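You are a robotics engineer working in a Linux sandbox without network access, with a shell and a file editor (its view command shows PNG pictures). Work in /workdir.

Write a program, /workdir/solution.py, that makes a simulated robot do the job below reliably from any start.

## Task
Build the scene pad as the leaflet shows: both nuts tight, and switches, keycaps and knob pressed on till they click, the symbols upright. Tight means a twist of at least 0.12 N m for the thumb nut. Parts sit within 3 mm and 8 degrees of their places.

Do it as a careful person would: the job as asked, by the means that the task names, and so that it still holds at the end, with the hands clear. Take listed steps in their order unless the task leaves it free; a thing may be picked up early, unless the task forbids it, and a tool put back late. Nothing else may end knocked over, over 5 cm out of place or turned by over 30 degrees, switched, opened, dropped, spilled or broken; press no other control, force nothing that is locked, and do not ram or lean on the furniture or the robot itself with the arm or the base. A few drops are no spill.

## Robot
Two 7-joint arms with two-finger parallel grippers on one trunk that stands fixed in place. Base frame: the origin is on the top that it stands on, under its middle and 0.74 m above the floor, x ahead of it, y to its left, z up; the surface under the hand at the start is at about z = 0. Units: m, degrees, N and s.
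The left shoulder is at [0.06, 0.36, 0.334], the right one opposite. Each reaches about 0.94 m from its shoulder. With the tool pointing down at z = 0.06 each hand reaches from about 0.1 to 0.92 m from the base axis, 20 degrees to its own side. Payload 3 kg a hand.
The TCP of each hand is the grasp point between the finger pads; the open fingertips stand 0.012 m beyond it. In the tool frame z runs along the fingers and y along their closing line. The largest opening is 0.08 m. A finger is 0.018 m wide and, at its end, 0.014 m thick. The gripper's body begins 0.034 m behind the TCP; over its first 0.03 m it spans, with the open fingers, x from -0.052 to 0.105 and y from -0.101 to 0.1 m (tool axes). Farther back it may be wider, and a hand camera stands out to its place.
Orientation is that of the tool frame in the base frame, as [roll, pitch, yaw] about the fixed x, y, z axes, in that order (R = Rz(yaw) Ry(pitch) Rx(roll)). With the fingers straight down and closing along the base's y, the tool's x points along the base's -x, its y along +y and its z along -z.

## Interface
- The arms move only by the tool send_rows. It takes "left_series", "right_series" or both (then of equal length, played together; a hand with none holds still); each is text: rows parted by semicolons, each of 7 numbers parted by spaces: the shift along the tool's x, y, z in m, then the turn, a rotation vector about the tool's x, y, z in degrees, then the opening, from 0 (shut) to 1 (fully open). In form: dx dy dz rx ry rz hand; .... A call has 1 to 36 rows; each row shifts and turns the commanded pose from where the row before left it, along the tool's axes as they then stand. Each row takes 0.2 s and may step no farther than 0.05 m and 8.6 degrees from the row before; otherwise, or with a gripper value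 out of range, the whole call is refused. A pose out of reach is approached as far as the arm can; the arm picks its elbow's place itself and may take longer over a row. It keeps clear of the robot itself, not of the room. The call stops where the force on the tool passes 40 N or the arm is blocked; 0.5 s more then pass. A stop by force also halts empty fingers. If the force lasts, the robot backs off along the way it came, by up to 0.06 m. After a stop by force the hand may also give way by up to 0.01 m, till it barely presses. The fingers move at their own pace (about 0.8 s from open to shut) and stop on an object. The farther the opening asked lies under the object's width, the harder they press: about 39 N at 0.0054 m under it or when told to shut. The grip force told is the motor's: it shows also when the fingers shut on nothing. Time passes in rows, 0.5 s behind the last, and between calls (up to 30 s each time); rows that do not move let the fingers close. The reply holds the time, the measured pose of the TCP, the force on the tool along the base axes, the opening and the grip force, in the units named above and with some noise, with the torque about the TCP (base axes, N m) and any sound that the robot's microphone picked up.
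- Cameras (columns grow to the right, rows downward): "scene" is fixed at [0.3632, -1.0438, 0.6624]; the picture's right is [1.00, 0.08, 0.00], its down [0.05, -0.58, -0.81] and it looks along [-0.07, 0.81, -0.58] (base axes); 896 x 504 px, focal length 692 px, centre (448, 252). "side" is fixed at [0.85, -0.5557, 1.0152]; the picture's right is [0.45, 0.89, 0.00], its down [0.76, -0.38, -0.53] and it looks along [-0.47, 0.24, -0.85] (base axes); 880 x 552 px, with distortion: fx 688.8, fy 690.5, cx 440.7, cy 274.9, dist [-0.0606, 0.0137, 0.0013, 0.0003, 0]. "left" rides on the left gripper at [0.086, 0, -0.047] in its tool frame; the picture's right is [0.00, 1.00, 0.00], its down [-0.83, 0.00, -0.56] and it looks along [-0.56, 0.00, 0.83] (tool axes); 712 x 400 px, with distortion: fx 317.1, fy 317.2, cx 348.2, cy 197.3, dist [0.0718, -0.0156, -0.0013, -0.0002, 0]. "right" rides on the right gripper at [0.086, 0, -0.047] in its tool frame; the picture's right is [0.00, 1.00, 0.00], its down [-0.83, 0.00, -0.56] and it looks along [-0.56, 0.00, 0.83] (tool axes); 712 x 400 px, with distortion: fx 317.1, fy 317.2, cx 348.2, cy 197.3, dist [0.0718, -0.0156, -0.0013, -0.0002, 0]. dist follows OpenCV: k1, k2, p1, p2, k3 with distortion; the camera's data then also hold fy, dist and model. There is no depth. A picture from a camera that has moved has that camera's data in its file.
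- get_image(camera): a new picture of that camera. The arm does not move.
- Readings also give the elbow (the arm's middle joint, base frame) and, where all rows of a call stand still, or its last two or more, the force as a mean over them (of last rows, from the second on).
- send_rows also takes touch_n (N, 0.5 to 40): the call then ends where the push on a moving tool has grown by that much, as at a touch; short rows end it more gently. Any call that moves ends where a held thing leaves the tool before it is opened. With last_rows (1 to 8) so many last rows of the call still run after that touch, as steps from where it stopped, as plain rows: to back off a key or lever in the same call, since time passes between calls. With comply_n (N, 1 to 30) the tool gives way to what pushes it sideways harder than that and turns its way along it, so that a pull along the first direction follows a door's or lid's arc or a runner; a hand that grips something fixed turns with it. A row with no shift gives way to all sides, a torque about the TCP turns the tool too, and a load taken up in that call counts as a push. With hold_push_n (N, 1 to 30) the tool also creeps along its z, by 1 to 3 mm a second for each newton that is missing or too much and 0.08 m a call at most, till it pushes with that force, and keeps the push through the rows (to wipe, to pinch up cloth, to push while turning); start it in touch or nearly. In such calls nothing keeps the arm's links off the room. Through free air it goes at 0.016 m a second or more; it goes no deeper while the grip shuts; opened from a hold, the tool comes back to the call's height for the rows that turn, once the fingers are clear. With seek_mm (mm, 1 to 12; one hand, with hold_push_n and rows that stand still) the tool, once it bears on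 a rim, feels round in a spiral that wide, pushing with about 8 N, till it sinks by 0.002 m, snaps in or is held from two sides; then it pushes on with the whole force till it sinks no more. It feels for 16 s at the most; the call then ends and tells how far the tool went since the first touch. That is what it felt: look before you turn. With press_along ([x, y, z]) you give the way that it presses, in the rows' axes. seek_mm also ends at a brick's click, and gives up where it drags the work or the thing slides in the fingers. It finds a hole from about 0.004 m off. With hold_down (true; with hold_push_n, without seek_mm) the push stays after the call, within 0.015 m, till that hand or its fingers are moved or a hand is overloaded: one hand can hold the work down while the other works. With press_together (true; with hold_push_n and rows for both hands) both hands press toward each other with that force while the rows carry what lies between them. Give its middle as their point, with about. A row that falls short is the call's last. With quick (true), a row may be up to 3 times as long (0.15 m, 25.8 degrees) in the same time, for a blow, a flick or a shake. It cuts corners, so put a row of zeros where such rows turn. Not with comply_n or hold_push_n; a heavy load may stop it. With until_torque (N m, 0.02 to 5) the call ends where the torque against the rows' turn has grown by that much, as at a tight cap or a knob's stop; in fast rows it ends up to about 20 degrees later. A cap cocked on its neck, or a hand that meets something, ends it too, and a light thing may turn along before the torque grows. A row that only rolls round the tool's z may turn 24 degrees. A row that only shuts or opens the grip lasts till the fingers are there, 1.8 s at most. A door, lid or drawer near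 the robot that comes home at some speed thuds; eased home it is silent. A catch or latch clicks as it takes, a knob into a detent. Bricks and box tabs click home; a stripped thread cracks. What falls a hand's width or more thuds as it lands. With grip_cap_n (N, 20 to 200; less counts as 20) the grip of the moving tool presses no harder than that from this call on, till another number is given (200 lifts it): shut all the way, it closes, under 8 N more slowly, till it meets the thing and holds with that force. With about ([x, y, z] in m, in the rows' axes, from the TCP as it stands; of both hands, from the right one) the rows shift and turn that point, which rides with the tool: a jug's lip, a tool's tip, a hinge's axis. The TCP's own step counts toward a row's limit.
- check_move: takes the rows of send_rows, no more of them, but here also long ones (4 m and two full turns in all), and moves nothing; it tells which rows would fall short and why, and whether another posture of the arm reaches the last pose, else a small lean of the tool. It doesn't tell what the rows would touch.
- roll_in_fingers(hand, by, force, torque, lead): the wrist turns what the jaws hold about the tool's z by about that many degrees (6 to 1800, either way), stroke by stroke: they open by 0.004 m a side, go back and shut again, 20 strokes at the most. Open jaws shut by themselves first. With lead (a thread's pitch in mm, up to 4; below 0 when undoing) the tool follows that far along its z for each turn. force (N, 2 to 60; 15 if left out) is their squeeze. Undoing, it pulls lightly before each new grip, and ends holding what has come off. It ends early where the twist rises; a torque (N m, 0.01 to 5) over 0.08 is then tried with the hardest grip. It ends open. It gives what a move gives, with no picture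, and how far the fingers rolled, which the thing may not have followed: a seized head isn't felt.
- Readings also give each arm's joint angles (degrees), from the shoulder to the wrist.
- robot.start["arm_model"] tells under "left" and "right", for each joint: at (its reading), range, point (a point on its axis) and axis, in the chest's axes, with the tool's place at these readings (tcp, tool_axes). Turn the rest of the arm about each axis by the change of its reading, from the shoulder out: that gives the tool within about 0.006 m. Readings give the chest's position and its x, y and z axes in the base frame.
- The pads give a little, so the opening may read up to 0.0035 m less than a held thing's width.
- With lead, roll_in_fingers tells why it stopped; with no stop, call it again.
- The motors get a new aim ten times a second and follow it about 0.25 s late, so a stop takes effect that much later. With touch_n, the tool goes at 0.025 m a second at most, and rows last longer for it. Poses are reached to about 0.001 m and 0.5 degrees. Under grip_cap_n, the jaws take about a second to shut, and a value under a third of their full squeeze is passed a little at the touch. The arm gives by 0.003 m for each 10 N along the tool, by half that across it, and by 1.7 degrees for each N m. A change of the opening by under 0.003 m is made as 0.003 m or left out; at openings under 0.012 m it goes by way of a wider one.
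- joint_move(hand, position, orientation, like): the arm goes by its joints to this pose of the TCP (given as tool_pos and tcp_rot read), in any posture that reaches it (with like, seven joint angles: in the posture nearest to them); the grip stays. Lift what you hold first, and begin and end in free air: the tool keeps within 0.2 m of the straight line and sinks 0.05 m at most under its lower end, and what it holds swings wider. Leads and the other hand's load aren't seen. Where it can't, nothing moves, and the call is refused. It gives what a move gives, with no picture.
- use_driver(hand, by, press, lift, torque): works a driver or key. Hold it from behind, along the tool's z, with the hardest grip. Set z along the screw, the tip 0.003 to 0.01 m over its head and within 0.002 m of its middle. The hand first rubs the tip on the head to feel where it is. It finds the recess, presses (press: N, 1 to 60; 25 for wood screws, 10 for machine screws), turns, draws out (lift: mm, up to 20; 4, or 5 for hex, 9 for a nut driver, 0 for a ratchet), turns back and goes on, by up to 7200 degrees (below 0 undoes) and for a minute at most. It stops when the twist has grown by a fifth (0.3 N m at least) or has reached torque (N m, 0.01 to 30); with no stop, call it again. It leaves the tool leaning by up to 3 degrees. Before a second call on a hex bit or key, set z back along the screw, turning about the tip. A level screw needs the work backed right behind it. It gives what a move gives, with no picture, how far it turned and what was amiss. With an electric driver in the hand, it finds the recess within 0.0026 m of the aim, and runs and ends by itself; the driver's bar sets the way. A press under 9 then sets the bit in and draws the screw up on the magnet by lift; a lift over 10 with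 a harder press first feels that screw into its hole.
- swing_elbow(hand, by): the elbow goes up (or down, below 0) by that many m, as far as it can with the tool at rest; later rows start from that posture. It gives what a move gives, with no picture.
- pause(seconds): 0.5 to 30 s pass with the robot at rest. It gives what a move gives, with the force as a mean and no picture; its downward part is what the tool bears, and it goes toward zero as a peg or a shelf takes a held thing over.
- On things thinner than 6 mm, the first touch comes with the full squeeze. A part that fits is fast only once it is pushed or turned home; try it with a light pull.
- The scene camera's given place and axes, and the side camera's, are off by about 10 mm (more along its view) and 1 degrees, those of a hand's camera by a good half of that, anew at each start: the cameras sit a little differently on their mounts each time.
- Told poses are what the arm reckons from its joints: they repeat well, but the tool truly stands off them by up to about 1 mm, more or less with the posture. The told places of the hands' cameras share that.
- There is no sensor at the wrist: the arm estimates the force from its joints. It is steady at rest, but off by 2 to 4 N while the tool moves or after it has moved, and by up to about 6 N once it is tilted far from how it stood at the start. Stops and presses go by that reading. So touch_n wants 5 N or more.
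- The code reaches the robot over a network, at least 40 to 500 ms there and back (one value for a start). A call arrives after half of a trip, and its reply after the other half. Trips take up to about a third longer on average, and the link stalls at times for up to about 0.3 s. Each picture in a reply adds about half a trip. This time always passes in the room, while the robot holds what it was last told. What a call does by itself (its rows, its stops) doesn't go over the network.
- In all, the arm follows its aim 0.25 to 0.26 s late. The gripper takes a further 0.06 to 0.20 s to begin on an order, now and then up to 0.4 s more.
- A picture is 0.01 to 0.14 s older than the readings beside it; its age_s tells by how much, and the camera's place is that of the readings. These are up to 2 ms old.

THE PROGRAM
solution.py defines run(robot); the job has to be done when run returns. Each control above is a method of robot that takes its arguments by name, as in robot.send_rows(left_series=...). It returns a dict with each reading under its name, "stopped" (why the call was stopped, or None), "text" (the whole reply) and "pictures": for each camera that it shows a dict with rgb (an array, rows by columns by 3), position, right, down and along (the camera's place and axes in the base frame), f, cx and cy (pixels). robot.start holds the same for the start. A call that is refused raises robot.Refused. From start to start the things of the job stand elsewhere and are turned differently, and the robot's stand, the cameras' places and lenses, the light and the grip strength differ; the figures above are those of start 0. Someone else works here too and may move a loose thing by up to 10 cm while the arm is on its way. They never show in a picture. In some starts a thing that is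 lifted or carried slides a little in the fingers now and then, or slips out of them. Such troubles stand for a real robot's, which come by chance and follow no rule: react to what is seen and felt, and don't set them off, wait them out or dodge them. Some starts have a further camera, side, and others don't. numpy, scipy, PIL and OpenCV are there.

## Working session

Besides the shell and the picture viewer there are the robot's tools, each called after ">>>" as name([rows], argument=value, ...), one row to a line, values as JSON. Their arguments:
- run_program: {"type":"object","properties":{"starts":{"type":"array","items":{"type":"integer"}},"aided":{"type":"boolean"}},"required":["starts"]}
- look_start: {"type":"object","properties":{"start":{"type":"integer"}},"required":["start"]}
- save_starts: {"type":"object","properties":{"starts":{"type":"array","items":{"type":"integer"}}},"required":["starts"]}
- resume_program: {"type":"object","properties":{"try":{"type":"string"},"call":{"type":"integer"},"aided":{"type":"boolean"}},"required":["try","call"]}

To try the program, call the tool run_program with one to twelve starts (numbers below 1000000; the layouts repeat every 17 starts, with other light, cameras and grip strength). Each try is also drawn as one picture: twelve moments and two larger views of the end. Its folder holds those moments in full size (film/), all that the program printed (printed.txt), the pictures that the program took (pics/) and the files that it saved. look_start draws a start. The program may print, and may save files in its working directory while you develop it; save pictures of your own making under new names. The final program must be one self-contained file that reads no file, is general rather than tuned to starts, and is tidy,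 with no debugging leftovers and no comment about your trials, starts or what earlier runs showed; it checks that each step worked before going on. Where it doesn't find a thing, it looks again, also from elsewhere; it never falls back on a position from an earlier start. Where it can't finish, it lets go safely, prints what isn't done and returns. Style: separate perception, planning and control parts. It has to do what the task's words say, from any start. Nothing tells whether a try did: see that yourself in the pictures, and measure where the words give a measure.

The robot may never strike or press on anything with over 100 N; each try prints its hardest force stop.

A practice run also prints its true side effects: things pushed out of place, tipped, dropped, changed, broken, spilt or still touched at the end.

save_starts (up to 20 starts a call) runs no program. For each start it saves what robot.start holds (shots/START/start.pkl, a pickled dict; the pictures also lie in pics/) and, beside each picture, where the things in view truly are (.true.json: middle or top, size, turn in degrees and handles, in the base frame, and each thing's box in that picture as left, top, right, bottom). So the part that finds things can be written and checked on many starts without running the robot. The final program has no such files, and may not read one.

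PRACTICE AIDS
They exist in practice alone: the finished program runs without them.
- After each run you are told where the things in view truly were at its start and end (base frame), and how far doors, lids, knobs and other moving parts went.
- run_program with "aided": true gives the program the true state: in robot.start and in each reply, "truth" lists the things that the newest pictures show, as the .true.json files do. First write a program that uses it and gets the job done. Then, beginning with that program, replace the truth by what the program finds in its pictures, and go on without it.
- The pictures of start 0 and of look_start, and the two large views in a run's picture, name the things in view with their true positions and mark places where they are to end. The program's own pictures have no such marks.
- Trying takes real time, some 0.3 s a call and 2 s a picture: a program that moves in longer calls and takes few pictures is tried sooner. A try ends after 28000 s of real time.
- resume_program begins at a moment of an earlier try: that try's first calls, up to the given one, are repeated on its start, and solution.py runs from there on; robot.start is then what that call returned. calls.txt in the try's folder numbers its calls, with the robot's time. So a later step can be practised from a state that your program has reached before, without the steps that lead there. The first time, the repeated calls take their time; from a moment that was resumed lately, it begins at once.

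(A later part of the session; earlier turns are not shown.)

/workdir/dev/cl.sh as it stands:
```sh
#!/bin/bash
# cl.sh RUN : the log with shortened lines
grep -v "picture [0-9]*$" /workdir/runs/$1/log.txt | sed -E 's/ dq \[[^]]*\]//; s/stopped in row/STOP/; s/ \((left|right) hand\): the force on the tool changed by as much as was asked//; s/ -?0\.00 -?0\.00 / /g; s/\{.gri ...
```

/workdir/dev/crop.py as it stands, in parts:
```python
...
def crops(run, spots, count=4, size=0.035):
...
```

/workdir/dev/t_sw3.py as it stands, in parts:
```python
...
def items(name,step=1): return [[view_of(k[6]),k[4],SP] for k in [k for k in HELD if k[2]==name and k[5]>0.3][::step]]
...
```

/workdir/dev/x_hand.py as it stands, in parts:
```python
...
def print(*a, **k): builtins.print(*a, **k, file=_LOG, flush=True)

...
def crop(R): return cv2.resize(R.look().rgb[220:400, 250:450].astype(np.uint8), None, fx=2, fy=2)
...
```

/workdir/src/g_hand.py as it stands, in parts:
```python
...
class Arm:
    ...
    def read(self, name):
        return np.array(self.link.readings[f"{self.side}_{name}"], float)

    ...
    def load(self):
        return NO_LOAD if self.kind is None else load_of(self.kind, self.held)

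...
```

```bash
cd /workdir && cat dev/st.sh dev/sl.sh dev/x_log.py dev/q7.py; ls runs/047_start8 | head -20
```

```text
#!/bin/bash
# st.sh RUN PATTERN [count] [skip]: the story of a run from the first line that matches
grep -v "^   #\|^   REF\|^  fit\|< outlook\|< touch\|< examine\|< find \|> take\|> try_to\|< try_to\|< aside\|> recover\|> move_aside" /workdir/runs/$1/log.txt | sed -E 's/Plan\(([0-9]+) (.) [^)]*\)/\1\2/g; s/([0-9])\.[0-9]{2}( |\])/\1\2/g; s/\| -?0 -?0 /| /g; s/ [0-9.]+s$//; s/ from \[.*//; s/discover/d/' | sed -n "/$2/,\$p" | tail -n +${4:-1} | head -${3:-40} | cut -c1-110
#!/bin/bash
# sl.sh RUN [width]: the log without joint angles and plain orientations
bash /workdir/dev/cl.sh $1 400 | sed -E 's/ q \[[^]]*\]//; s/ Mz -?[0-9.]+//; s/\{.touch_n.: ([0-9.]+)\}/touch\1/; s/ \((left|right) hand\): the force on the tool passed its limit/ LIMIT/; s/\(the readings are.*//; s/ moved \[[^]]*\] in hand/ in hand/' | cut -c1-${2:-170}

import pickle, builtins, time
np.set_printoptions(precision=3, suppress=True, linewidth=170)
_LOG = open('log.txt', 'w'); PICS = []
def note(*a): builtins.print(*a, file=_LOG, flush=True)
_call = Link.call
Link.count = 0
TIME_LIMIT = [3300]
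def _logged(self, name, **k):
    t = self.readings['time_s']
    try: r = _call(self, name, **k)
    except NoWay as e:
        note('   REFUSED', name, str(e)[:100], np.round(k.get('like', []))); raise
    Link.count += 1
    if r.get('time_s', 0) > TIME_LIMIT[0]: raise RuntimeError('dev time limit')
    if name == 'get_image':
        self.last = r; return r
    side = k.get('hand') or ('left' if 'left_series' in k else 'right')
    lines = [l for l in r['text'].split('\n') if not l.startswith(('left_', 'right_', 'time_s', 'chest', 'head', 'stops so', 'right joints allow', 'left joints allow'))]
    opts = {a: b for a, b in k.items() if a not in ('hand', 'position', 'orientation', 'like', 'left_series', 'right_series')}
    what = 'joint' if name == 'joint_move' else '%d rows' % (k[side + '_series'].count(';') + 1) if name == 'send_rows' else name
    extra = ' dq %s' % np.round(np.array(r[side + '_joint angles']) - k['like']).astype(int).tolist() if 'like' in k else ''
    note('   #%d %.1f %s %s %s' % (Link.count, r['time_s'], side[0], what, opts or ''), np.round(np.array(r[side + '_tool_pos']) * 1e3, 1).tolist(), r[side + '_tcp_rot'], 'q', np.round(r[side + '_joint angles']).astype(int).tolist(), extra, 'F', r[side + '_force'], 'Mz %.2f gap %.1f' % (r[side + '_moment'][2], r[side + '_finger_gap'] * 1e3), ' / '.join(l[:230] for l in lines).replace("; the commanded pose now lies on the row's line, as far along as the tool got", ''))
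    return r
Link.call = _logged
def _can(self, *poses):
    steps = [untwist(inv(a) @ b) for a, b in zip((self.aim, *poses), poses)]
    text = self.link.robot.check_move(**self.rows(steps))['text']; Link.count += 1
    note('   #%d check' % Link.count, text[:260].replace('\n', ' ')); return 'fall short' not in text
Arm.can_reach = _can
_look = Arm.look
def _looked(self):
    v = _look(self); r = self.link.last
    pic = dict(r['pictures'][self.side]); pic['rgb'] = cv2.imencode('.png', pic['rgb'])[1]
    PICS.append(dict(n=Link.count, side=self.side, pic=pic, fix=self.camera_fix, gap=self.gap, readings={k: x for k, x in self.link.readings.items() if k not in ('pictures', 'text', 'truth')}, truth=r.get('truth')))
    v.number = len(PICS) - 1
    note('   #%d picture %d' % (Link.count, v.number))
    return v
Arm.look = _looked

_depth = [0]
def _short(x):
    if isinstance(x, np.ndarray) and x.shape == (4, 4): return fmt(x)
    if isinstance(x, np.ndarray) and x.ndim == 2 and x.shape[1] == 3: return '%d points at %s +- %s' % (len(x), np.round(x.mean(0) * 1e3, 1), np.round(x.std(0) * 1e3, 1))
    if isinstance(x, Sighting): return '%s %.2f/%d' % (fmt(x.pose), x.support, x.count)
    if isinstance(x, Kind): return x.name + ('' if x.marks else '/lump' if not x.edges else '/fallen%d' % [k is x for k in FALLEN[x.name]].index(True))
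    if isinstance(x, Seat): return x.label
    if isinstance(x, Arm): return x.side
    if isinstance(x, Plan): return 'Plan(%.0f %s %s)' % (x.cost, x.arm.side[0], fmt(x.grip))
    if isinstance(x, View): return 'view%d' % getattr(x, 'number', -1)
    if isinstance(x, (list, tuple)): return '(' + ', '.join(_short(y) for y in x[:3]) + (' ..%d' % len(x) if len(x) > 3 else '') + ')'
    if isinstance(x, float): return '%.4f' % x
    if callable(x): return getattr(x, '__name__', None) or x.func.__name__ + ' ' + ' '.join(a for a in x.args if isinstance(a, str))
    return str(x)[:60].replace('\n', '')
def _wrap(owner, name, before=True, after=True):
    f = getattr(owner, name)
    def g(self, *a, **k):
        if before: note('>', name, _short(a), k or '')
        t = time.process_time()
        try: r = f(self, *a, **k)
        except Setback as e:
            if before and not hasattr(e, 'told'): e.told = 1; note('! SETBACK in', name, e)
            raise
        if after and (r is not None or not before): note('<', name, _short(r), '%.1fs' % (time.process_time() - t))
        return r
    setattr(owner, name, g)
for _n in 'get_bearings calibrate feel_deck examine find take set_down put_aside insert screw_tight touch_top fasten find_pad mount recover set_upright pluck clear_pad portray_pad find_stray let_go'.split():
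    if hasattr(Job, _n): _wrap(Job, _n)
for _n in 'to_seat aside out_of_corner outlook rolls off_pad'.split(): _wrap(Planner, _n, False)
for _n in 'touch press screw'.split(): _wrap(Arm, _n, False)
_wrap(Bench, 'next_to_search', False)
FITS = []; _settle = settle; _quiet = [0]
def settle(shape, views, guess, *a, **k):
    s = _settle(shape, views, guess, *a, **k)
    if not _quiet[0]:
        import sys
        who = sys._getframe(1).f_code.co_name
        FITS.append(dict(who=who, shape=_short(shape), views=[getattr(v, 'number', -1) for v in views], guess=guess, pose=s.pose, support=s.support))
        note('  fit', who, _short(shape), [getattr(v, 'number', -1) for v in views], _short(s), 'moved', fmt(inv(guess) @ s.pose), *(['in hand', fmt(inv(views[0].tool) @ s.pose)] if 'hold' in who else []))
    return s
_discover = discover
def discover(kind, view, rough):
    _quiet[0] = 1; s = _discover(kind, view, rough); _quiet[0] = 0
    FITS.append(dict(who='discover', shape=kind.name + '_edges', views=[view.number], guess=rough, pose=s.pose, support=s.support))
    note('  discover', _short(kind), view.number, _short(s), 'from', fmt(rough)); return s
_cfb = camera_fix_and_base
def camera_fix_and_base(views, guess):
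    r = _cfb(views, guess); note('  camera', _short(r)); return r
_run = run
def save():
    for k in range(0, len(PICS), 60): pickle.dump(PICS[k:k + 60], open('log%02d.pkl' % (k // 60), 'wb'))
    pickle.dump(FITS, open('fits.pkl', 'wb'))
def run(robot):
    try: _run(robot)
    except Exception:
        import traceback; note(traceback.format_exc()); builtins.print('TIME LIMIT' if 'dev time limit' in traceback.format_exc()[-60:] else traceback.format_exc()[-600:])
    finally: save()
_insert = Job.insert
def _inserted(self, seat, goal):
    _insert(self, seat, goal)
    arm = self.arm; view = self.picture(arm); pad = self.bench.pad
    self.bench.track_pad([view])
    note('  ENTERED', seat.label, arm.side, view.number, 'over %.2f' % (self.over_home(seat) * 1e3), 'table %.2f' % (arm.table_z * 1e3), 'seat-held in tool', np.round(1e3 * (place_of(inv(view.tool) @ self.bench.pad @ goal) - place_of(arm.held)), 2), 'pad z %.2f' % (self.bench.pad[2, 3] * 1e3))
    self.bench.pad = pad
Job.insert = _inserted
_faint = faint_fit
def faint_fit(shape, view, guess, reach):
    s = _faint(shape, view, guess, reach)
    if not _quiet[0]:
        FITS.append(dict(who='faint', shape='knob_edges', views=[getattr(view, 'number', -1)], guess=guess, pose=s.pose, support=s.support))
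        note('  fit recognise faint', getattr(view, 'number', -1), _short(s), 'in hand', fmt(inv(view.tool) @ s.pose))
    return s

_stray = Bench.stray; STRAYS = []
def _strayed(self, portrait, view):
    STRAYS.append(dict(old=portrait.view.number, new=view.number, old_pad=portrait.pad, pad=self.pad, mounted=[s.label for s in self.mounted], hidden=(portrait.view.hidden, view.hidden)))
    pickle.dump(STRAYS, open('strays.pkl', 'wb'))
    r = _stray(self, portrait, view); note('  STRAY', portrait.view.number, view.number, _short(r)); return r
Bench.stray = _strayed
_fit_leaflet = fit_leaflet
def fit_leaflet(views, guess):
    r = _fit_leaflet(views, guess); note('  LEAFLET', fmt(r), 'from', fmt(guess)); return r
KEYS7 = {(0.63, -0.01, 0.29, 0.33, -0.4, 0.31): 0, (0.42, 0.44, 0.35, 0.48, 0.03, 0.3): 1, (0.59, -0.09, 0.34, 0.34, -0.39, 0.34): 2, (0.6, -0.06, 0.3, 0.37, -0.56, 0.3): 3, (0.55, -0.08, 0.29, 0.36, -0.55, 0.32): 4, (0.53, -0.01, 0.28, 0.4, -0.46, 0.31): 5, (0.6, -0.09, 0.32, 0.07, -0.78, 0.27): 6, (0.56, -0.05, 0.29, 0.37, -0.56, 0.3): 7, (0.43, 0.46, 0.33, 0.58, -0.03, 0.28): 8, (0.48, 0.02, 0.28, 0.42, -0.43, 0.32): 9, (0.48, -0.03, 0.33, 0.48, -0.47, 0.28): 10, (0.55, -0.1, 0.26, 0.38, -0.46, 0.25): 11, (0.64, -0.01, 0.31, 0.35, -0.5, 0.27): 12, (0.57, -0.09, 0.32, 0.07, -0.78, 0.25): 13, (0.49, -0.01, 0.3, 0.38, -0.55, 0.31): 14, (0.39, 0.52, 0.3, 0.52, 0.08, 0.31): 15, (0.56, -0.04, 0.32, 0.42, -0.52, 0.25): 16}

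TIME_LIMIT[0] = 1750
for _n in 'try_to_take move_aside make_room'.split(): _wrap(Job, _n)
_insert5 = Job.insert
TODO = {}
def _sabotage(self, seat, goal):
    if not TODO.get(seat.label): return _insert5(self, seat, goal)
    mode = TODO[seat.label].pop(0); arm = self.arm; rng = self.rng
    tool = self.bench.pad @ goal @ inv(arm.held)
    if mode == 'random':
        to = np.r_[rng.uniform(-0.085, 0.085), rng.uniform(-0.04, 0.04), 0] - seat.pose[:3, 3] * [1, 1, 0]
        tool = frame(self.bench.pad[:3, :3] @ to) @ tool
    if mode == 'table':
        plans = self.planner.aside(seat.kind, [Plan(0, arm, inv(arm.held), None)]); tool = plans[0].goal @ inv(arm.held)
    if mode == 'hover' and seat.kind.name in SHEET_COLOURS: tool = shift(*rng.uniform(-0.004, 0.004, 2)) @ tool
    self.go_over(arm, seat.kind, tool)
    if mode == 'low': arm.move(raised(shift(*rng.uniform(-0.002, 0.002, 2)) @ tool, seat.entry + 0.012), 0.02)
    if mode == 'table': arm.move(arm.aim @ turn('y', 40), 0.02)
    kind = arm.kind; self.release(kind, 0.006)
    print('SABOTAGE', seat.label, mode, 't', round(self.link.readings['time_s'])); note('SABOTAGE', seat.label, mode)
    raise Dropped(kind, place_of(arm.pose))
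Job.insert = _sabotage
def _build(self):
    r = self.link.readings; key = np.array([*r['left_tool_pos'], *r['right_tool_pos']])
    s = KEYS7[min(KEYS7, key=lambda k: norm(key - k))]; self.rng = rng = np.random.default_rng(s)
    self.get_bearings()
    for arm in self.room.arms:
        with suppress(Setback): self.persist(self.calibrate, arm, tries=3)
    if s % 2:
        if s % 4 == 1: TODO['board'] = ['hover', 'random', 'low']
        TODO['plate'] = list(rng.permutation(['hover', 'random', 'low', 'random']))
    else:
        for label in ('record switch', 'play switch', 'record cap', 'play cap', 'knob'):
            TODO[label] = [rng.choice(['hover', 'low', 'random', 'table'], p=[0.2, 0.15, 0.35, 0.3])]
        TODO['knob'] = ['table'] + TODO['knob']
    for seat in SEATS:
        if seat.label in ('board', 'plate') or seat.label in TODO:
            try: self.persist(self.mount, seat, tries=7); print('ok', seat.label, round(self.link.readings['time_s']))
            except Setback:
                print('FAILED', seat.label)
                if seat.kind.name in SHEET_COLOURS: return
Job.build = _build
Job.finish = lambda self: None
_find7 = Job.find
def _find(self, kind):
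    if kind.name not in SHEET_COLOURS: return _find7(self, kind)
    limit = TIME_LIMIT[0]; TIME_LIMIT[0] = min(limit, self.link.readings['time_s'] + 150)
    r = _find7(self, kind); TIME_LIMIT[0] = limit; return r
Job.find = _find
calls.txt
film
film.png
fits.pkl
log.txt
log00.pkl
log01.pkl
log02.pkl
log03.pkl
log04.pkl
pics
printed.txt
solution.py
strays.pkl
```

```bash
cd /workdir && bash dev/st.sh 047_start4 "SABOTAGE knob" 120 | cut -c1-190
```

```text
SABOTAGE knob table
! SETBACK in mount the knob slipped out of the fingers
> mount (knob) 
> clear_pad (knob) 
> find_stray () 
  STRAY 113 118 None
< clear_pad False
> find (knob) 
> examine (knob, [339 -89 0 | 0]) 
  d knob 119 [335 -88 0 | 0] 0.00/135
  d knob/fallen0 119 [334 -76 0 | 147] 0.00/0
  d knob/fallen1 119 [335 -88 0 | 0] 0.54/135
< rolls (112r)
> set_down ([283 -108 7 | 76 -59 -77]) 
! SETBACK in set_down the right arm found no way
> put_aside () 
> set_down ([360 -108 0 | 0]) 
> mount (knob) 
> clear_pad (knob) 
> find_stray () 
  STRAY 113 124 None
< clear_pad False
> find (knob) 
> examine (knob, [359 -108 0 | 0]) 
  d knob 125 [359 -109 0 | 0] 0.00/136
  d knob/fallen0 125 [363 -111 0 | 63] 0.00/0
  d knob/fallen1 125 [359 -109 0 | 0] 0.58/136
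< rolls (146r)
> set_down ([283 -108 7 | 81 29 -93]) 
! SETBACK in set_down the right arm found no way
> put_aside () 
> set_down ([360 -108 0 | 0]) 
> mount (knob) 
> clear_pad (knob) 
> find_stray () 
  STRAY 113 130 None
< clear_pad False
> find (knob) 
> examine (knob, [359 -109 0 | 0]) 
  d knob 131 [360 -109 0 | 0] 0.00/136
  d knob/fallen0 131 [364 -110 0 | 59] 0.00/0
  d knob/fallen1 131 [360 -109 0 | 0] 0.53/136
< rolls (159r)
> set_down ([283 -108 7 | -83 0 90]) 
! SETBACK in set_down the right arm found no way
> put_aside () 
> set_down ([359 -108 0 | 0]) 
> mount (knob) 
> clear_pad (knob) 
> find_stray () 
  STRAY 113 136 None
< clear_pad False
> find (knob) 
> examine (knob, [359 -106 0 | 0]) 
  d knob 137 [360 -106 0 | 0] 0.00/136
  d knob/fallen0 137 [362 -99 0 | 141] 0.00/0
  d knob/fallen1 137 [360 -106 0 | 0] 0.70/136
< rolls (163r)
> set_down ([284 -108 7 | -83 0 90]) 
! SETBACK in set_down the right arm found no way
> put_aside () 
> set_down ([360 -108 0 | 0]) 
! SETBACK in set_down the right arm was stopped on its way
> put_aside () 
> set_down ([360 -108 0 | 0]) 
> mount (knob) 
> clear_pad (knob) 
> find_stray () 
> find_pad () 
  STRAY 113 144 None
< clear_pad False
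> find (knob) 
> examine (knob, [379 -82 0 | 0]) 
  d knob 145 [379 -87 0 | 0] 0.51/135
  d knob/fallen0 145 [373 -84 0 | 68] 0.00/0
  d knob/fallen1 145 [379 -87 0 | 0] 0.00/135
  d knob 146 [377 -85 0 | 0] 0.00/127
  d knob/fallen0 146 [375 -86 0 | 61] 0.30/0
  d knob/fallen1 146 [377 -85 0 | 0] 0.00/127
< to_seat (35l, 38l, 41l ..24)
! SETBACK in take the knob isn't where it was
```

```bash
cd /workdir && grep -n "SABOTAGE knob" runs/047_start4/log.txt | head; awk '/SABOTAGE knob/{f=1} f' runs/047_start4/log.txt | sed -n '/< rolls/,$p' | grep -v "^  fit" | sed -n '20,48p' | cut -c1-230; echo ....; grep -n -B8 -A3 "was stopped on its way" runs/047_start4/log.txt | cut -c1-260 | head -30
```

```text
1199:SABOTAGE knob table
   #660 1035.8 r 2 rows  [340.6, -85.5, 16.4] [-179.9, 32.9, 30.1] q [36, 28, 5, 132, 5, 52, -172]  F [2.6, 3.4, 1.0] Mz -0.19 gap 32.9 
   #661 1037.2 r 1 rows {'grip_cap_n': 40} [340.5, -85.5, 16.3] [-179.9, 32.9, 30.1] q [36, 28, 5, 132, 5, 52, -172]  F [2.6, 3.5, 1.1] Mz -0.19 gap 18.5 
   #662 1038.9 r 5 rows  [344.2, -83.4, 28.3] [-179.9, 32.8, 30.1] q [36, 27, 6, 132, 5, 53, -172]  F [1.8, 2.4, -0.3] Mz -0.03 gap 18.5 
   #663 1041.3 r 9 rows  [400.1, -51.9, 128.6] [-179.9, 32.9, 30.1] q [34, 21, 6, 120, 4, 71, -172]  F [1.0, 1.1, 0.4] Mz -0.18 gap 18.5 
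   #664 picture 122
< try_to_take True 0.3s
> set_down ([283.98 -108.42 7.03 | 76.20 -59.27 -77.87]) 
   #665 1045.7 r 16 rows  [185.6, -107.3, 85.6] [179.8, -49.8, -0.1] q [52, 1, 33, 169, -87, 50, -13]  F [3.4, -0.1, 3.4] Mz -0.18 gap 18.5 
   REFUSED joint_move the robot refused an order (it found no way there; nothing moved) [ -5.  19.  85. 170. -95.  68. -13.]
   REFUSED joint_move the robot refused an order (it found no way there; nothing moved) [ 23.  10.  59. 169. -91.  59. -13.]
   REFUSED joint_move the robot refused an order (it found no way there; nothing moved) [ 19.   8.  66. 169. -91.  60. -12.]
   REFUSED joint_move the robot refused an order (it found no way there; nothing moved) [  7.  10.  64. 169. -99.  66.   5.]
   REFUSED joint_move the robot refused an order (it found no way there; nothing moved) [ 30.   6.  48. 169. -93.  58.  -4.]
   REFUSED joint_move the robot refused an order (it found no way there; nothing moved) [ 11.   5.  67. 168. -94.  66. -12.]
   REFUSED joint_move the robot refused an order (it found no way there; nothing moved) [ 31.   3.  50. 169. -90.  58. -12.]
   #666 1048.2 r joint  [223.5, -53.5, 72.8] [-178.1, -44.9, -2.0] q [29, 11, 45, 160, -96, 50, -16]  dq [1, 0, -1, 0, 0, 0, 0] F [1.5, -1.2, 3.4] Mz -0.03 gap 18.5 
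   REFUSED joint_move the robot refused an order (it found no way there; nothing moved) [ -5.  19.  85. 170. -95.  68. -13.]
   REFUSED joint_move the robot refused an order (it found no way there; nothing moved) [ 12.  15.  65. 165. -95.  59. -15.]
   REFUSED joint_move the robot refused an order (it found no way there; nothing moved) [ -5.  19.  85. 170. -95.  68. -13.]
   REFUSED joint_move the robot refused an order (it found no way there; nothing moved) [ 12.  15.  65. 165. -95.  59. -15.]
   REFUSED joint_move the robot refused an order (it found no way there; nothing moved) [ 19.   6.  55. 166. -91.  52. -13.]
   REFUSED joint_move the robot refused an order (it found no way there; nothing moved) [ -0.  12.  66. 167. -91.  67. -35.]
   #667 1050.5 r joint  [256.6, -32.4, 97.6] [-170.1, -45.4, -8.1] q [5, 11, 63, 158, -102, 50, -16]  dq [2, -1, -2, 0, 0, -1, 0] F [2.3, -0.7, 2.7] Mz -0.08 gap 18.5 
   REFUSED joint_move the robot refused an order (it found no way there; nothing moved) [ -5.  19.  85. 170. -95.  68. -13.]
   REFUSED joint_move the robot refused an order (it found no way there; nothing moved) [ -5.  19.  85. 170. -95.  68. -13.]
   REFUSED joint_move the robot refused an order (it found no way there; nothing moved) [ -2.  17.  72. 163. -95.  60. -15.]
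   REFUSED joint_move the robot refused an order (it found no way there; nothing moved) [   7.   14.   70.  164. -102.   53.   -8.]
   REFUSED joint_move the robot refused an order (it found no way there; nothing moved) [ -3.  19.  84. 165. -96.  60. -17.]
   #668 1052.4 r joint  [261.2, -39.6, 108.0] [-172.8, -49.3, -6.5] q [-4, 13, 74, 159, -100, 56, -19]  dq [2, -2, -2, 0, 0, -2, 0] F [2.3, 1.1, 2.6] Mz -0.34 gap 18.5 
....
1514-! SETBACK in set_down the right arm found no way
1515-> recover () 
1516-> put_aside () 
1517-< aside (Plan(54 r [0.03 -5.64 16.10 | 179.70 33.09 -90.54]), Plan(104 r [0.03 -5.64 16.10 | 179.70 33.09 -90.54])) 0.3s
1518-> set_down ([360.15 -108.07 0.00 | 0.00 0.00 0.19]) 
1519-   #781 1275.3 r 24 rows  [361.2, -187.2, 129.3] [179.6, 33.4, -90.6] q [16, -8, 8, 165, 78, 32, -136]  F [1.9, -1.0, 2.1] Mz 0.02 gap 18.7 
1520-   REFUSED joint_move the robot refused an order (it found no way there; nothing moved) [-94.  75.  75. 164. -84.  42. -29.]
1521-   #782 1277.4 r joint  [282.0, -251.2, 39.4] [155.3, 28.2, -95.6] q [-17, 11, 28, 166, 53, 35, -130]  dq [22, -23, -14, 1, 56, -2, -48] F [2.5, 0.3, 4.0] Mz 0.10 gap 18.7 stopped (right hand): the force on the tool passed its limit at 40 N (the readings 
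1522:! SETBACK in set_down the right arm was stopped on its way
1523-> recover () 
1524-> put_aside () 
1525-   #783 1279.6 r 8 rows  [321.0, -299.1, 122.8] [155.4, 28.1, -95.7] q [-22, -7, 21, 163, 37, 56, -122]  F [3.0, 0.0, 1.1] Mz 0.08 gap 18.7 
```

```bash
cd /workdir && cat runs/047_start8/printed.txt | head -30; bash dev/st.sh 047_start8 "mount (play cap" 60 | cut -c1-150
```

```text
Trying another way, as the right hand can't get at the board this way.
ok board 214
ok plate 284
SABOTAGE record switch low t 319
Setback: the switch slipped out of the fingers.
ok record switch 478
SABOTAGE play switch table t 526
Setback: the switch slipped out of the fingers.
ok play switch 639
SABOTAGE record cap low t 676
Setback: the record slipped out of the fingers.
ok record cap 705
Setback: no play was found.
FAILED play cap
SABOTAGE knob table t 1349
Setback: the knob slipped out of the fingers.
Setback: the knob isn't where it was.
Setback: the knob isn't where it was.
TIME LIMIT
> mount (play cap) 
> portray_pad () 
> find (play) 
< next_to_search [0.384 0  0.   ]
< next_to_search [0  0.337 0.   ]
< next_to_search [0.273 0.053 0.   ]
< next_to_search [0.157 0.335 0.   ]
< next_to_search [0.101 0.278 0.   ]
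< next_to_search [0.524 0.422 0.   ]
< next_to_search [0.128 0.419 0.   ]
< next_to_search [0.072 0.362 0.   ]
< next_to_search [ 0.103 -0.005  0.   ]
< next_to_search [0.354 0.534 0.   ]
< next_to_search [0.046 0.051 0.   ]
< next_to_search [0.016 0.305 0.   ]
< next_to_search [ 0.388 -0.173  0.   ]
< next_to_search [0.723 0.283 0.   ]
< next_to_search [ 0.019 -0.034  0.   ]
< next_to_search [0.325 0.619 0.   ]
< next_to_search [-0.069  0.276  0.   ]
< next_to_search [ 0.246 -0.202  0.   ]
< next_to_search [-0.038  0.022  0.   ]
< next_to_search [0.494 0  0.   ]
< next_to_search [-0.096  0.191  0.   ]
< next_to_search [0  0.226 0.   ]
< next_to_search [-0.095  0.078  0.   ]
< next_to_search [-0.037 -0.091  0.   ]
< next_to_search [-0.152  0.134  0.   ]
< next_to_search [-0.094 -0.035  0.   ]
< next_to_search [-0.151  0.021  0.   ]
< next_to_search [ 0.077 -0   0.   ]
< next_to_search [-0.208  0.077  0.   ]
< next_to_search [ 0.134 -0.316  0.   ]
> examine (play, [391 133 0 | 0]) 
  d play 101 [396 119 -0 | 73] 0.21/77
> examine (play, [284 317 0 | 0]) 
  d play 102 [278 321 -0 | 16] 0.14/69
> examine (play, [364 81 0 | 0]) 
  d play 103 [365 81 0 | 55] 0.33/77
> examine (play, [457 308 0 | 0]) 
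  d play 104 [439 298 0 | 108] 0.22/77
> examine (play, [438 293 0 | 0]) 
  d play 105 [440 300 0 | -11] 0.20/77
> examine (play, [469 125 0 | 0]) 
  d play 106 [470 124 -0 | 52] 0.33/77
> examine (play, [445 337 0 | 0]) 
  d play 107 [448 345 0 | -131] 0.21/77
> examine (play, [288 44 0 | 0]) 
  d play 108 [286 38 0 | -36] 0.27/77
> examine (play, [197 107 0 | 0]) 
  d play 109 [190 104 -0 | 4] 0.33/79
> examine (play, [159 127 0 | 0]) 
  d play 110 [157 133 0 | 49] 0.22/69
> examine (play, [176 69 0 | 0]) 
  d play 111 [177 56 0 | 20] 0.15/77
> examine (play, [124 17 0 | 0]) 
  d play 112 [117 20 -0 | 78] 0.24/77
> examine (play, [75 78 0 | 0]) 
  d play 113 [75 81 0 | -57] 0.26/79
> examine (play, [126 -61 0 | 0]) 
```

```bash
cd /workdir && ls -d runs/*_start8 runs/*_start25 2>/dev/null; ls shots | head -30 | tr '\n' ' '; echo; python - <<'E'
import json,glob
for s in (8,25):
    seen={}
    for f in glob.glob(f'shots/{s}/pics/*.true.json'):
        d=json.load(open(f))
        things=d if isinstance(d,list) else d.get('things',d)
        for t in things:
            seen[t.get('name')]=t
    for k,t in seen.items():
        print(s,k,{a:b for a,b in t.items() if a in('middle','top','turn')})
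E
for r in runs/*_start8 runs/*_start25; do echo $r; grep -h "Not done\|built\|no play\|ok play" $r/printed.txt | head -3; done
```

```text
runs/022_start8
runs/023_start8
runs/025_start8
runs/028_start8
runs/029_start8
runs/031_start8
runs/037_start8
runs/041_start25
runs/043_start25
runs/046_start8
runs/047_start8
0 1 10 11 12 13 14 15 16 17 18 19 2 20 21 22 23 24 25 26 27 28 29 3 30 31 32 33 34 35 
8 scene pad board {}
8 switch plate {}
8 thumb nut {}
8 key switch {}
8 record keycap {}
8 play keycap {}
8 pause keycap {}
8 stop keycap {}
8 plus keycap {}
8 minus keycap {}
25 scene pad board {}
25 switch plate {}
25 thumb nut {}
25 key switch {}
25 record keycap {}
25 play keycap {}
25 pause keycap {}
25 stop keycap {}
25 plus keycap {}
25 minus keycap {}
runs/022_start8
runs/023_start8
runs/025_start8
runs/028_start8
runs/029_start8
runs/031_start8
runs/037_start8
runs/046_start8
runs/047_start8
ok play switch 639
Setback: no play was found.
runs/041_start25
Not done: board, plate, left nut, right nut, record switch, play switch, pause switch, stop switch, plus switch, minus switch, record cap, play cap, pause cap, stop cap, plus cap, minus cap, knob.
runs/043_start25
```

```bash
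cd /workdir && cat dev/lib.py dev/v.py dev/crop.py dev/t_replay.py; cat src/b_sight.py | sed -n 1,110p
```

```text
"""exec's the source modules into one namespace for offline work"""
import glob, pickle, sys, time
for _f in sorted(glob.glob('/workdir/src/*.py')) + ['/workdir/dev/show.py']:
    exec(compile(open(_f).read(), _f, 'exec'))
np.set_printoptions(precision=3, suppress=True, linewidth=170)
def raw(run): return [l for f in sorted(glob.glob(f'/workdir/runs/{run}/log*.pkl')) for l in pickle.load(open(f, 'rb'))]
def load(run, only=None):
    out = []
    for k, l in enumerate(raw(run)):
        if only is not None and k not in only:
            out.append(None); continue
        pic = dict(l['pic'])
        if pic['rgb'].ndim < 3: pic['rgb'] = cv2.imdecode(pic['rgb'], 1)
        v = View(pic, l['fix']); v.tool = v.told @ inv(MOUNT); v.info = l; v.side = l.get('side') or l.get('hand')
        for finger in finger_corners(l['gap']): v.hide(apply(v.tool, finger))
        if 'readings' in l:
            class A: pass
            v.arms = []
            for s in SIDES:
                a = A(); a.side = s; a.chain = Chain(s, RANGES); a.q = np.array(l['readings'][s + '_joint angles']); v.arms.append(a)
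        out.append(v)
    return out
RANGES = [[-164, 164], [-99, 99], [-164, 164], [6, 174], [-164, 164], [-33, 179], [-209, 119]]
exec(open('/workdir/dev/lib.py').read())
V=load(sys.argv[1]); ims=[]
for n in map(int,sys.argv[2:]):
    im=V[n].rgb.astype(np.uint8).copy(); cv2.putText(im,str(n),(5,20),0,0.7,(255,255,0),2); ims.append(im)
    T=V[n].info.get('truth')
contact_sheet(ims,'/workdir/tmp/v.png',2)
"""crop.py RUN x y [first last]: the closest views of a place on the table, enlarged"""
exec(open('/workdir/dev/lib.py').read())
def crops(run, spots, count=4, size=0.035):
    R = raw(run); ims = []
    for x, y, first, last in spots:
        c = []
        for k, l in enumerate(R):
            if not first <= k <= last: continue
            pic = dict(l['pic']); pic['rgb'] = np.zeros((400, 712, 3), np.uint8); v = View(pic, l['fix']); v.tool = v.told @ inv(MOUNT)
            for f in finger_corners(l['gap']): v.hide(apply(v.tool, f))
            p = np.array([[x, y, 0.008]]); q = apply(inv(v.camera), p)
            if q[0, 2] > 0.03 and v.shows(v.project(p), 15)[0]: c.append((norm(q), k, v.project(p)[0], q[0, 2]))
        c = sorted(c, key=lambda t: t[0])[:count]
        for d, k, uv, z in c:
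            im = cv2.imdecode(R[k]['pic']['rgb'], 1); r = int(size * 317 / z)
            im = cv2.resize(cv2.getRectSubPix(im, (2 * r, 2 * r), tuple(map(float, uv))), (240, 240), interpolation=cv2.INTER_CUBIC)
            cv2.putText(im, '%d %.2f' % (k, d), (3, 14), 0, 0.5, (255, 255, 0), 1); ims.append(im)
        ims += [np.zeros((240, 240, 3), np.uint8)] * (count - len(c))
    contact_sheet(ims, '/workdir/tmp/v.png', count)
if __name__ == '__main__': crops(sys.argv[1], eval(sys.argv[2]), *map(int, sys.argv[3:4]))
exec(open('/workdir/dev/t_reach.py').read().split("if __name__=='__main__':\n  for")[0])
import re
def P6(s):
    v = [float(x) for x in s.replace('|', ' ').split()]
    return frame(np.array(v[:3]) / 1e3, Rotation.from_euler('xyz', v[3:], degrees=True).as_matrix())
def replay(run, upto, first=10):
    log = open(f'/workdir/runs/{run}/log.txt').read()
    L = P6(re.findall(r'LEAFLET \[(.*?)\]', log)[-1]); B = P6(re.findall(r'camera \(\[.*?\], \[(.*?)\]', log)[-1])
    room, arms, _ = room_of(int(run.split('start')[1]) % 17); room.furnish(L, B[:3, 1])
    bench = Bench(L, B); V = load(run, set(range(upto + 1)))
    fixes = {v.side: v.fix for v in V if v}
    for n, v in enumerate(V):
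        if not v: continue
        v.fix = fixes[v.side]; v.number = n
        arm = arms[SIDES.index(v.side)]; arm.q = v.arms[SIDES.index(v.side)].q
        v.hide_balls(room.in_the_way(arm, arm.q), 2 * MM); v.hide(leaflet_corners(L), 5)
        if n < 2: bench.note_sheets(v)
        elif v.info['gap'] > 0.025: bench.note(v)
    return room, arms, bench, Planner(room, bench, np.random.default_rng(0)), V
if __name__ == '__main__':
    run, upto, pose = sys.argv[1], int(sys.argv[2]), P6(sys.argv[3])
    room, arms, bench, pl, V = replay(run, upto)
    for b in bench.blobs:
        if norm(b.place - place_of(pose)) < 0.16: print(np.round(b.place * 1e3), b.name, b.alone, '%.2f' % b.distance, 'off %.0f' % (1e3 * norm(b.place - place_of(pose))))
    k = NUT._replace(marks=None)
    for dz in (0, -0.4):
        print([(p.cost, p.arm.side) for p in pl._takes(arms, k, raised(pose, dz * MM), ROLLING_GRIPS)])
    for _, g in ROLLING_GRIPS:
        tool = pose @ g; c = bench.clutter(but=pose)
        hand = np.c_[apply(tool, HAND_BALLS[:-FINGER_BALLS, :3]), HAND_BALLS[:-FINGER_BALLS, 3]][None]
        print(room.hand_room(tool), fingers_clear(tool, opening_for(k), c), ball_gaps(hand, c), [pl._reach(a, k, tool) for a in arms])


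# ======================================================================================================
# Perception: pictures, and models of edges that are fitted to them
# ======================================================================================================

ROBOT = 2                                                   # marks the pixels that the robot may cover


class View:
    """One picture with its lens, the told pose of its camera and the correction of that pose."""

    def __init__(self, picture, fix=np.eye(4), tool=None):
        self.rgb = picture["rgb"].astype(np.float32)
        axes = np.column_stack([picture["right"], picture["down"], picture["along"]])
        self.told = frame(picture["position"], Rotation.from_matrix(axes).as_matrix())
        self.fix, self.tool = fix, tool
        self.lens = np.array([[picture["f"], 0, picture["cx"]], [0, picture.get("fy", picture["f"]), picture["cy"]],
                              [0, 0, 1]], float)
        self.distortion = np.array(picture.get("dist", np.zeros(5)), float)
        self.hidden = np.zeros(self.rgb.shape[:2], np.uint8)

    @property
    def camera(self):
        return self.told @ self.fix

    def pixels(self, points):
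        """Pixels of points given in the camera's frame."""
        x, y = np.moveaxis(points[..., :2] / np.maximum(points[..., 2:], MM), -1, 0)
        k1, k2, p1, p2, k3 = self.distortion
        r2 = np.minimum(x * x + y * y, 2.5)
        gain = 1 + r2 * (k1 + r2 * (k2 + r2 * k3))
        bent = np.stack([x * gain + 2 * p1 * x * y + p2 * (r2 + 2 * x * x),
                         y * gain + p1 * (r2 + 2 * y * y) + 2 * p2 * x * y], -1)
        return bent * np.diag(self.lens)[:2] + self.lens[:2, 2]

    def project(self, points):
        return self.pixels(apply(inv(self.camera), points))

    def sample(self, pixels, image=None):
        pixels = pixels.astype(np.float32)
        return cv2.remap(self.rgb if image is None else image, pixels[..., 0], pixels[..., 1], cv2.INTER_LINEAR,
                         borderMode=cv2.BORDER_REPLICATE)

    def shows(self, pixels, margin=4):
        size = np.array(self.hidden.shape[::-1])
        inside = ((pixels > margin) & (pixels < size - 1 - margin)).all(-1)
        u, v = np.moveaxis(np.clip(pixels, 0, size - 1).astype(int), -1, 0)
        return inside & (self.hidden[v, u] == 0)

    def hide(self, corners, margin=3):
        """Marks what a convex body, given in the base frame, covers."""
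        points = apply(inv(self.camera), np.linspace(corners[:, None], corners, 16).reshape(-1, 3))
        pixels = self.pixels(points[points[:, 2] > 0.01])
        if len(pixels):
            hull = cv2.convexHull(np.round(pixels).astype(np.int32))
            cv2.fillConvexPoly(self.hidden, hull, 1)
            cv2.polylines(self.hidden, [hull], True, 1, 2 * margin)

    def without(self, *bodies):
        view = copy.copy(self)
        view.hidden = self.hidden.copy()
        for corners in bodies:
            view.hide(corners)
        return view

    @cached_property
    def smooth(self):
        return cv2.GaussianBlur(self.rgb, (0, 0), 0.7)

    @cached_property
    def rays(self):
        """Directions, in the camera's frame, of every fourth pixel each way."""
        height, width = self.hidden.shape
        pixels = np.stack(np.meshgrid(np.arange(1.5, width, 4), np.arange(1.5, height, 4)), -1)
        flat = cv2.undistortPoints(pixels.reshape(-1, 1, 2), self.lens, self.distortion).reshape(pixels.shape)
        return unit(np.dstack([flat, np.ones(flat.shape[:2])]))

    def hide_balls(self, balls, margin):
        middles, radii = apply(inv(self.camera), balls[:, :3]), balls[:, 3] + margin
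        distances = norm(middles, axis=1)
        outside = distances > radii
        covered = self.rays @ unit(middles[outside]).T > np.sqrt(1 - (radii / distances)[outside] ** 2)
        self.hidden |= ROBOT * cv2.resize(covered.any(-1).astype(np.uint8), self.hidden.shape[::-1])

    def before_robot(self):
        """The view for a thing that is known to lie in front of the robot."""
        view = copy.copy(self)
        view.hidden = self.hidden % ROBOT
        return view

    def plan(self, image, points):
        """The image's values at points of the room, and zero where the view doesn't show them."""
        local = apply(inv(self.camera), points)
        pixels = self.pixels(local)
        shown = self.shows(pixels) & (local[..., 2] > 0.02)
        return self.sample(pixels, image) * shown.reshape(shown.shape + (1,) * (image.ndim - 2))

    @cached_property
    def tints(self):
        """For each pixel, against the table's grey: how much lighter, redder than green and yellower than blue."""
        small = self.rgb[2::4, 2::4]
        rays = self.rays @ self.camera[:3, :3].T
        spots = place_of(self.camera) + rays * (self.camera[2, 3] / np.maximum(-rays[..., 2:], 1e-3))
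        grey = (np.ptp(small, axis=2) < 0.25 * small.mean(2)) & (small.mean(2) > 55) & (self.hidden[2::4, 2::4] == 0)
        near = grey & (np.abs(spots[..., :2] - (0.25, 0)) < (0.2, 0.4)).all(-1)
        table = np.median(small[near if near.sum() > 300 else grey if grey.any() else ...].reshape(-1, 3), 0)
        mix = np.array([[1 / 3, 1 / 3, 1 / 3], [1, -1, 0], [0.5, 0.5, -1]])
        return (np.log((self.rgb + 15) / (table + 15)) @ mix.T).astype(np.float32)
```

```bash
cd /workdir && for r in 031_start8 037_start8 041_start25 043_start25 046_start8; do echo "== $r"; cut -c1-140 runs/$r/printed.txt | tail -8; done; python - <<'E'
import json,glob
for s in (8,25):
    for f in glob.glob(f'/workdir/shots/{s}/pics/*scene*.true.json'):
        d=json.load(open(f))
        things=d if isinstance(d,list) else d.get('things',d)
        for t in things:
            print(s,{a:b for a,b in t.items() if 'box' not in a and a not in ('size','size_m')})
    break
E
```

```text
== 031_start8
setback: the board slipped out of the fingers
setback: no board was found
setback: no board was found
stopped: no board was found
== 037_start8
== 041_start25
Setback: there is no room to put the board down.
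Setback: there is no room to put the board down.
FAILED board
Giving up: there is no room to put the board down.
Setback: there is no room to put the board down.
Setback: there is no room to put the board down.
Setback: there is no room to put the board down.
Not done: board, plate, left nut, right nut, record switch, play switch, pause switch, stop switch, plus switch, minus switch, record cap, p
== 043_start25
Setback: the board isn't where it was.
Setback: the knob isn't where it was.
Setback: the knob isn't where it was.
FAILED knob
== 046_start8
switch setback the switch slipped out of the fingers
record setback the record isn't where it was
knob toppled -> None | true [] pic 34 t 247
nut setback not rolled
8 {'name': 'scene pad board', 'centre': [0.202, 0.273, 0.012], 'yaw': -151.0, 'tilt': 4, 'foot_top_z': [-0.003, 0.027]}
8 {'name': 'switch plate', 'centre': [0.5, 0.325, 0.015], 'yaw': -102.0, 'tilt': 0, 'foot_top_z': [0.012, 0.017]}
8 {'name': 'thumb nut', 'centre': [0.284, 0.318, 0.006], 'yaw': 59.0, 'tilt': 0, 'foot_top_z': [0.0, 0.011]}
8 {'name': 'thumb nut', 'centre': [0.178, 0.069, 0.006], 'yaw': -123.0, 'tilt': 0, 'foot_top_z': [0.0, 0.011]}
8 {'name': 'key switch', 'centre': [0.117, 0.013, 0.008], 'yaw': -58.0, 'tilt': 0, 'foot_top_z': [0.0, 0.015]}
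8 {'name': 'key switch', 'centre': [0.12, 0.063, 0.008], 'yaw': 178.0, 'tilt': 0, 'foot_top_z': [0.0, 0.015]}
8 {'name': 'key switch', 'centre': [0.256, -0.072, 0.008], 'yaw': 169.0, 'tilt': 0, 'foot_top_z': [0.0, 0.015]}
8 {'name': 'key switch', 'centre': [0.357, 0.104, 0.008], 'yaw': 116.0, 'tilt': 0, 'foot_top_z': [0.0, 0.015]}
8 {'name': 'key switch', 'centre': [0.228, 0.03, 0.008], 'yaw': -44.0, 'tilt': 0, 'foot_top_z': [0.0, 0.015]}
8 {'name': 'key switch', 'centre': [0.072, 0.078, 0.008], 'yaw': 100.0, 'tilt': 0, 'foot_top_z': [0.0, 0.015]}
8 {'name': 'record keycap', 'centre': [0.44, 0.168, 0.005], 'yaw': 4.0, 'tilt': 0, 'foot_top_z': [0.0, 0.01]}
8 {'name': 'play keycap', 'centre': [-0.031, 0.104, 0.005], 'yaw': -67.0, 'tilt': 0, 'foot_top_z': [0.0, 0.01]}
8 {'name': 'pause keycap', 'centre': [0.129, -0.065, 0.005], 'yaw': -140.0, 'tilt': 0, 'foot_top_z': [0.0, 0.01]}
8 {'name': 'stop keycap', 'centre': [0.286, 0.041, 0.005], 'yaw': 87.0, 'tilt': 0, 'foot_top_z': [0.0, 0.01]}
8 {'name': 'plus keycap', 'centre': [0.469, 0.126, 0.005], 'yaw': -127.0, 'tilt': 0, 'foot_top_z': [0.0, 0.01]}
8 {'name': 'minus keycap', 'centre': [0.158, 0.129, 0.005], 'yaw': 101.0, 'tilt': 0, 'foot_top_z': [0.0, 0.01]}
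```

```bash
cd /workdir && python - <<'E'
exec(open('/workdir/dev/crop.py').read().split("if __name__")[0])
crops('047_start8',[(-0.031,0.104,0,400)],6,0.08)
E
```

```text
(no output)
```

View /workdir/tmp/v.png

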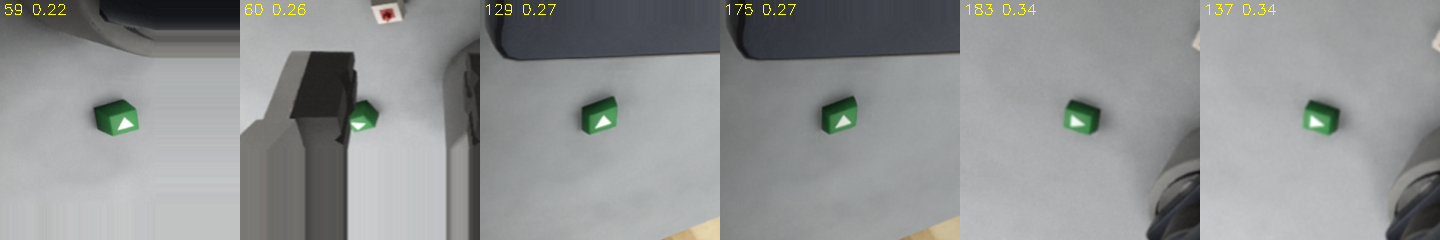

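```bash
cd /workdir && bash dev/st.sh 043_start25 "mount (play cap" 14 | cut -c1-150; grep -n "examine (play" runs/043_start25/log.txt runs/037_start8/log.txt | head; cat src/d_kin.py | sed -n 1,60p
```

```text
# ======================================================================================================
# Planning: the arms' kinematics and the room around them
# ======================================================================================================

def beads(start, end, radius, count):
    return [(*point, radius) for point in np.linspace(start, end, count)]


SHOULDER = np.array([0.06, -0.36, 0.334])                   # of the right arm; the left is its mirror image
UPPER_ARM, FOREARM = np.array([0.0825, 0, 0.316]), np.array([-0.0825, 0, 0.384])
WRIST_OFFSET, WRIST_TO_TCP = 0.088, 0.207
MIRROR = np.diag([1.0, -1, 1, 1])

# Balls (x, y, z, radius) that fill each link, in the frame of the joint that moves it.
LINK_BALLS = [np.array(balls) for balls in (
    beads((0, 0, -0.19), (0, 0, -0.13), 0.056, 3) + beads((0, -0.02, -0.09), (0, -0.07, 0), 0.057, 3),
    beads((0, 0, 0), (0, 0.07, 0), 0.057, 3) + beads((0, 0.03, 0.07), (0, 0, 0.18), 0.057, 3),
    beads((0, 0, 0.22), (0.0825, 0.055, 0.316), 0.056, 4),
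    beads((0, 0, 0), (0, -0.055, 0), 0.055, 2) + beads((-0.04, -0.03, 0.05), (-0.0825, 0, 0.11), 0.056, 2),
    beads((0, 0, -0.24), (0, 0.015, -0.19), 0.055, 2) + beads((0, 0.055, -0.15), (0, 0.09, -0.06), 0.032, 4)
    + [(0, 0.08, 0, 0.05), (0, 0.045, 0, 0.05)],
    [(0, 0, 0, 0.048), (-0.044, 0, -0.005, 0.045)] + beads((-0.088, 0, -0.035), (-0.088, 0, 0.03), 0.046, 3),
)]
HAND_BALLS = np.array(
    beads((0, -0.08, -0.055), (0, 0.08, -0.055), 0.025, 7) + beads((0, -0.075, -0.08), (0, 0.075, -0.08), 0.028, 6)
    + beads((0, -0.075, -0.125), (0, 0.075, -0.125), 0.022, 2) + beads((0, 0, -0.115), (0, 0, -0.15), 0.045, 2)
    + beads((-0.046, -0.012, -0.051), (-0.046, 0.012, -0.051), 0.008, 2) + [(-0.034, 0, -0.066, 0.019)]
    + beads((0.094, -0.009, -0.062), (0.094, 0.009, -0.062), 0.012, 2) + [(0.06, 0, -0.08, 0.012), (0.09, 0, -0.072, 0.015)]
    + beads((0, -0.025, -0.022), (0, 0.025, -0.022), 0.014, 3) + beads((0, -0.018, 0), (0, 0.018, 0), 0.012, 3))
FINGER_BALLS = 6                                            # the last of the hand's
FOOT_BALLS = np.array(
    beads((0, 0, 0.005), (0, 0, 0.089), 0.0688, 4) + [(0, 0, 0.134, 0.0665)] + beads((-0.054, 0, 0.081), (-0.069, 0, 0.049), 0.064, 2)
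    + beads((-0.003, -0.0685, 0), (-0.135, -0.046, 0), 0.0143, 8) + beads((-0.003, 0.0685, 0), (-0.135, 0.046, 0), 0.0143, 8)
) + [*SHOULDER[:2], 0, 0]
MAST_BALLS = np.array(
    beads((0, 0, 0.005), (0, 0, 0.04), 0.052, 2) + beads((0.04, 0, 0.085), (-0.11, 0, 0.085), 0.032, 6)
    + beads((-0.005, 0, 0.11), (-0.17, 0, 0.85), 0.027, 22) + [(-0.17, 0, 0.85, 0.15)])
NO_LOAD = np.zeros((0, 4))
PERCH = np.array([47.0, -20, 0, 70, 0, 152, 0])             # high over the shoulder; the camera overlooks the table
FIRST_BALL = np.cumsum([0] + [len(balls) for balls in LINK_BALLS + [HAND_BALLS]])


class Chain:
    """Forward and closed-form inverse kinematics of one arm, for many postures at once."""

    def __init__(self, side, ranges):
        self.mirror = MIRROR if side == "left" else np.eye(4)
        self.low, self.high = np.array(ranges, float).T
        self.foot = FOOT_BALLS * np.diag(self.mirror)

    def _links(self, q):
        steps = (frame(SHOULDER) @ turn("z", q[..., 0]), turn("y", q[..., 1]), turn("z", q[..., 2]),
                 frame(UPPER_ARM) @ turn("y", q[..., 3]), frame(FOREARM) @ turn("z", q[..., 4]),
                 turn("y", q[..., 5]), shift(-WRIST_OFFSET, 0, WRIST_TO_TCP) @ turn("z", q[..., 6]))
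        return list(itertools.accumulate(steps, np.matmul))

    def tool(self, q):
        return self.mirror @ self._links(np.asarray(q, float))[-1] @ self.mirror
```

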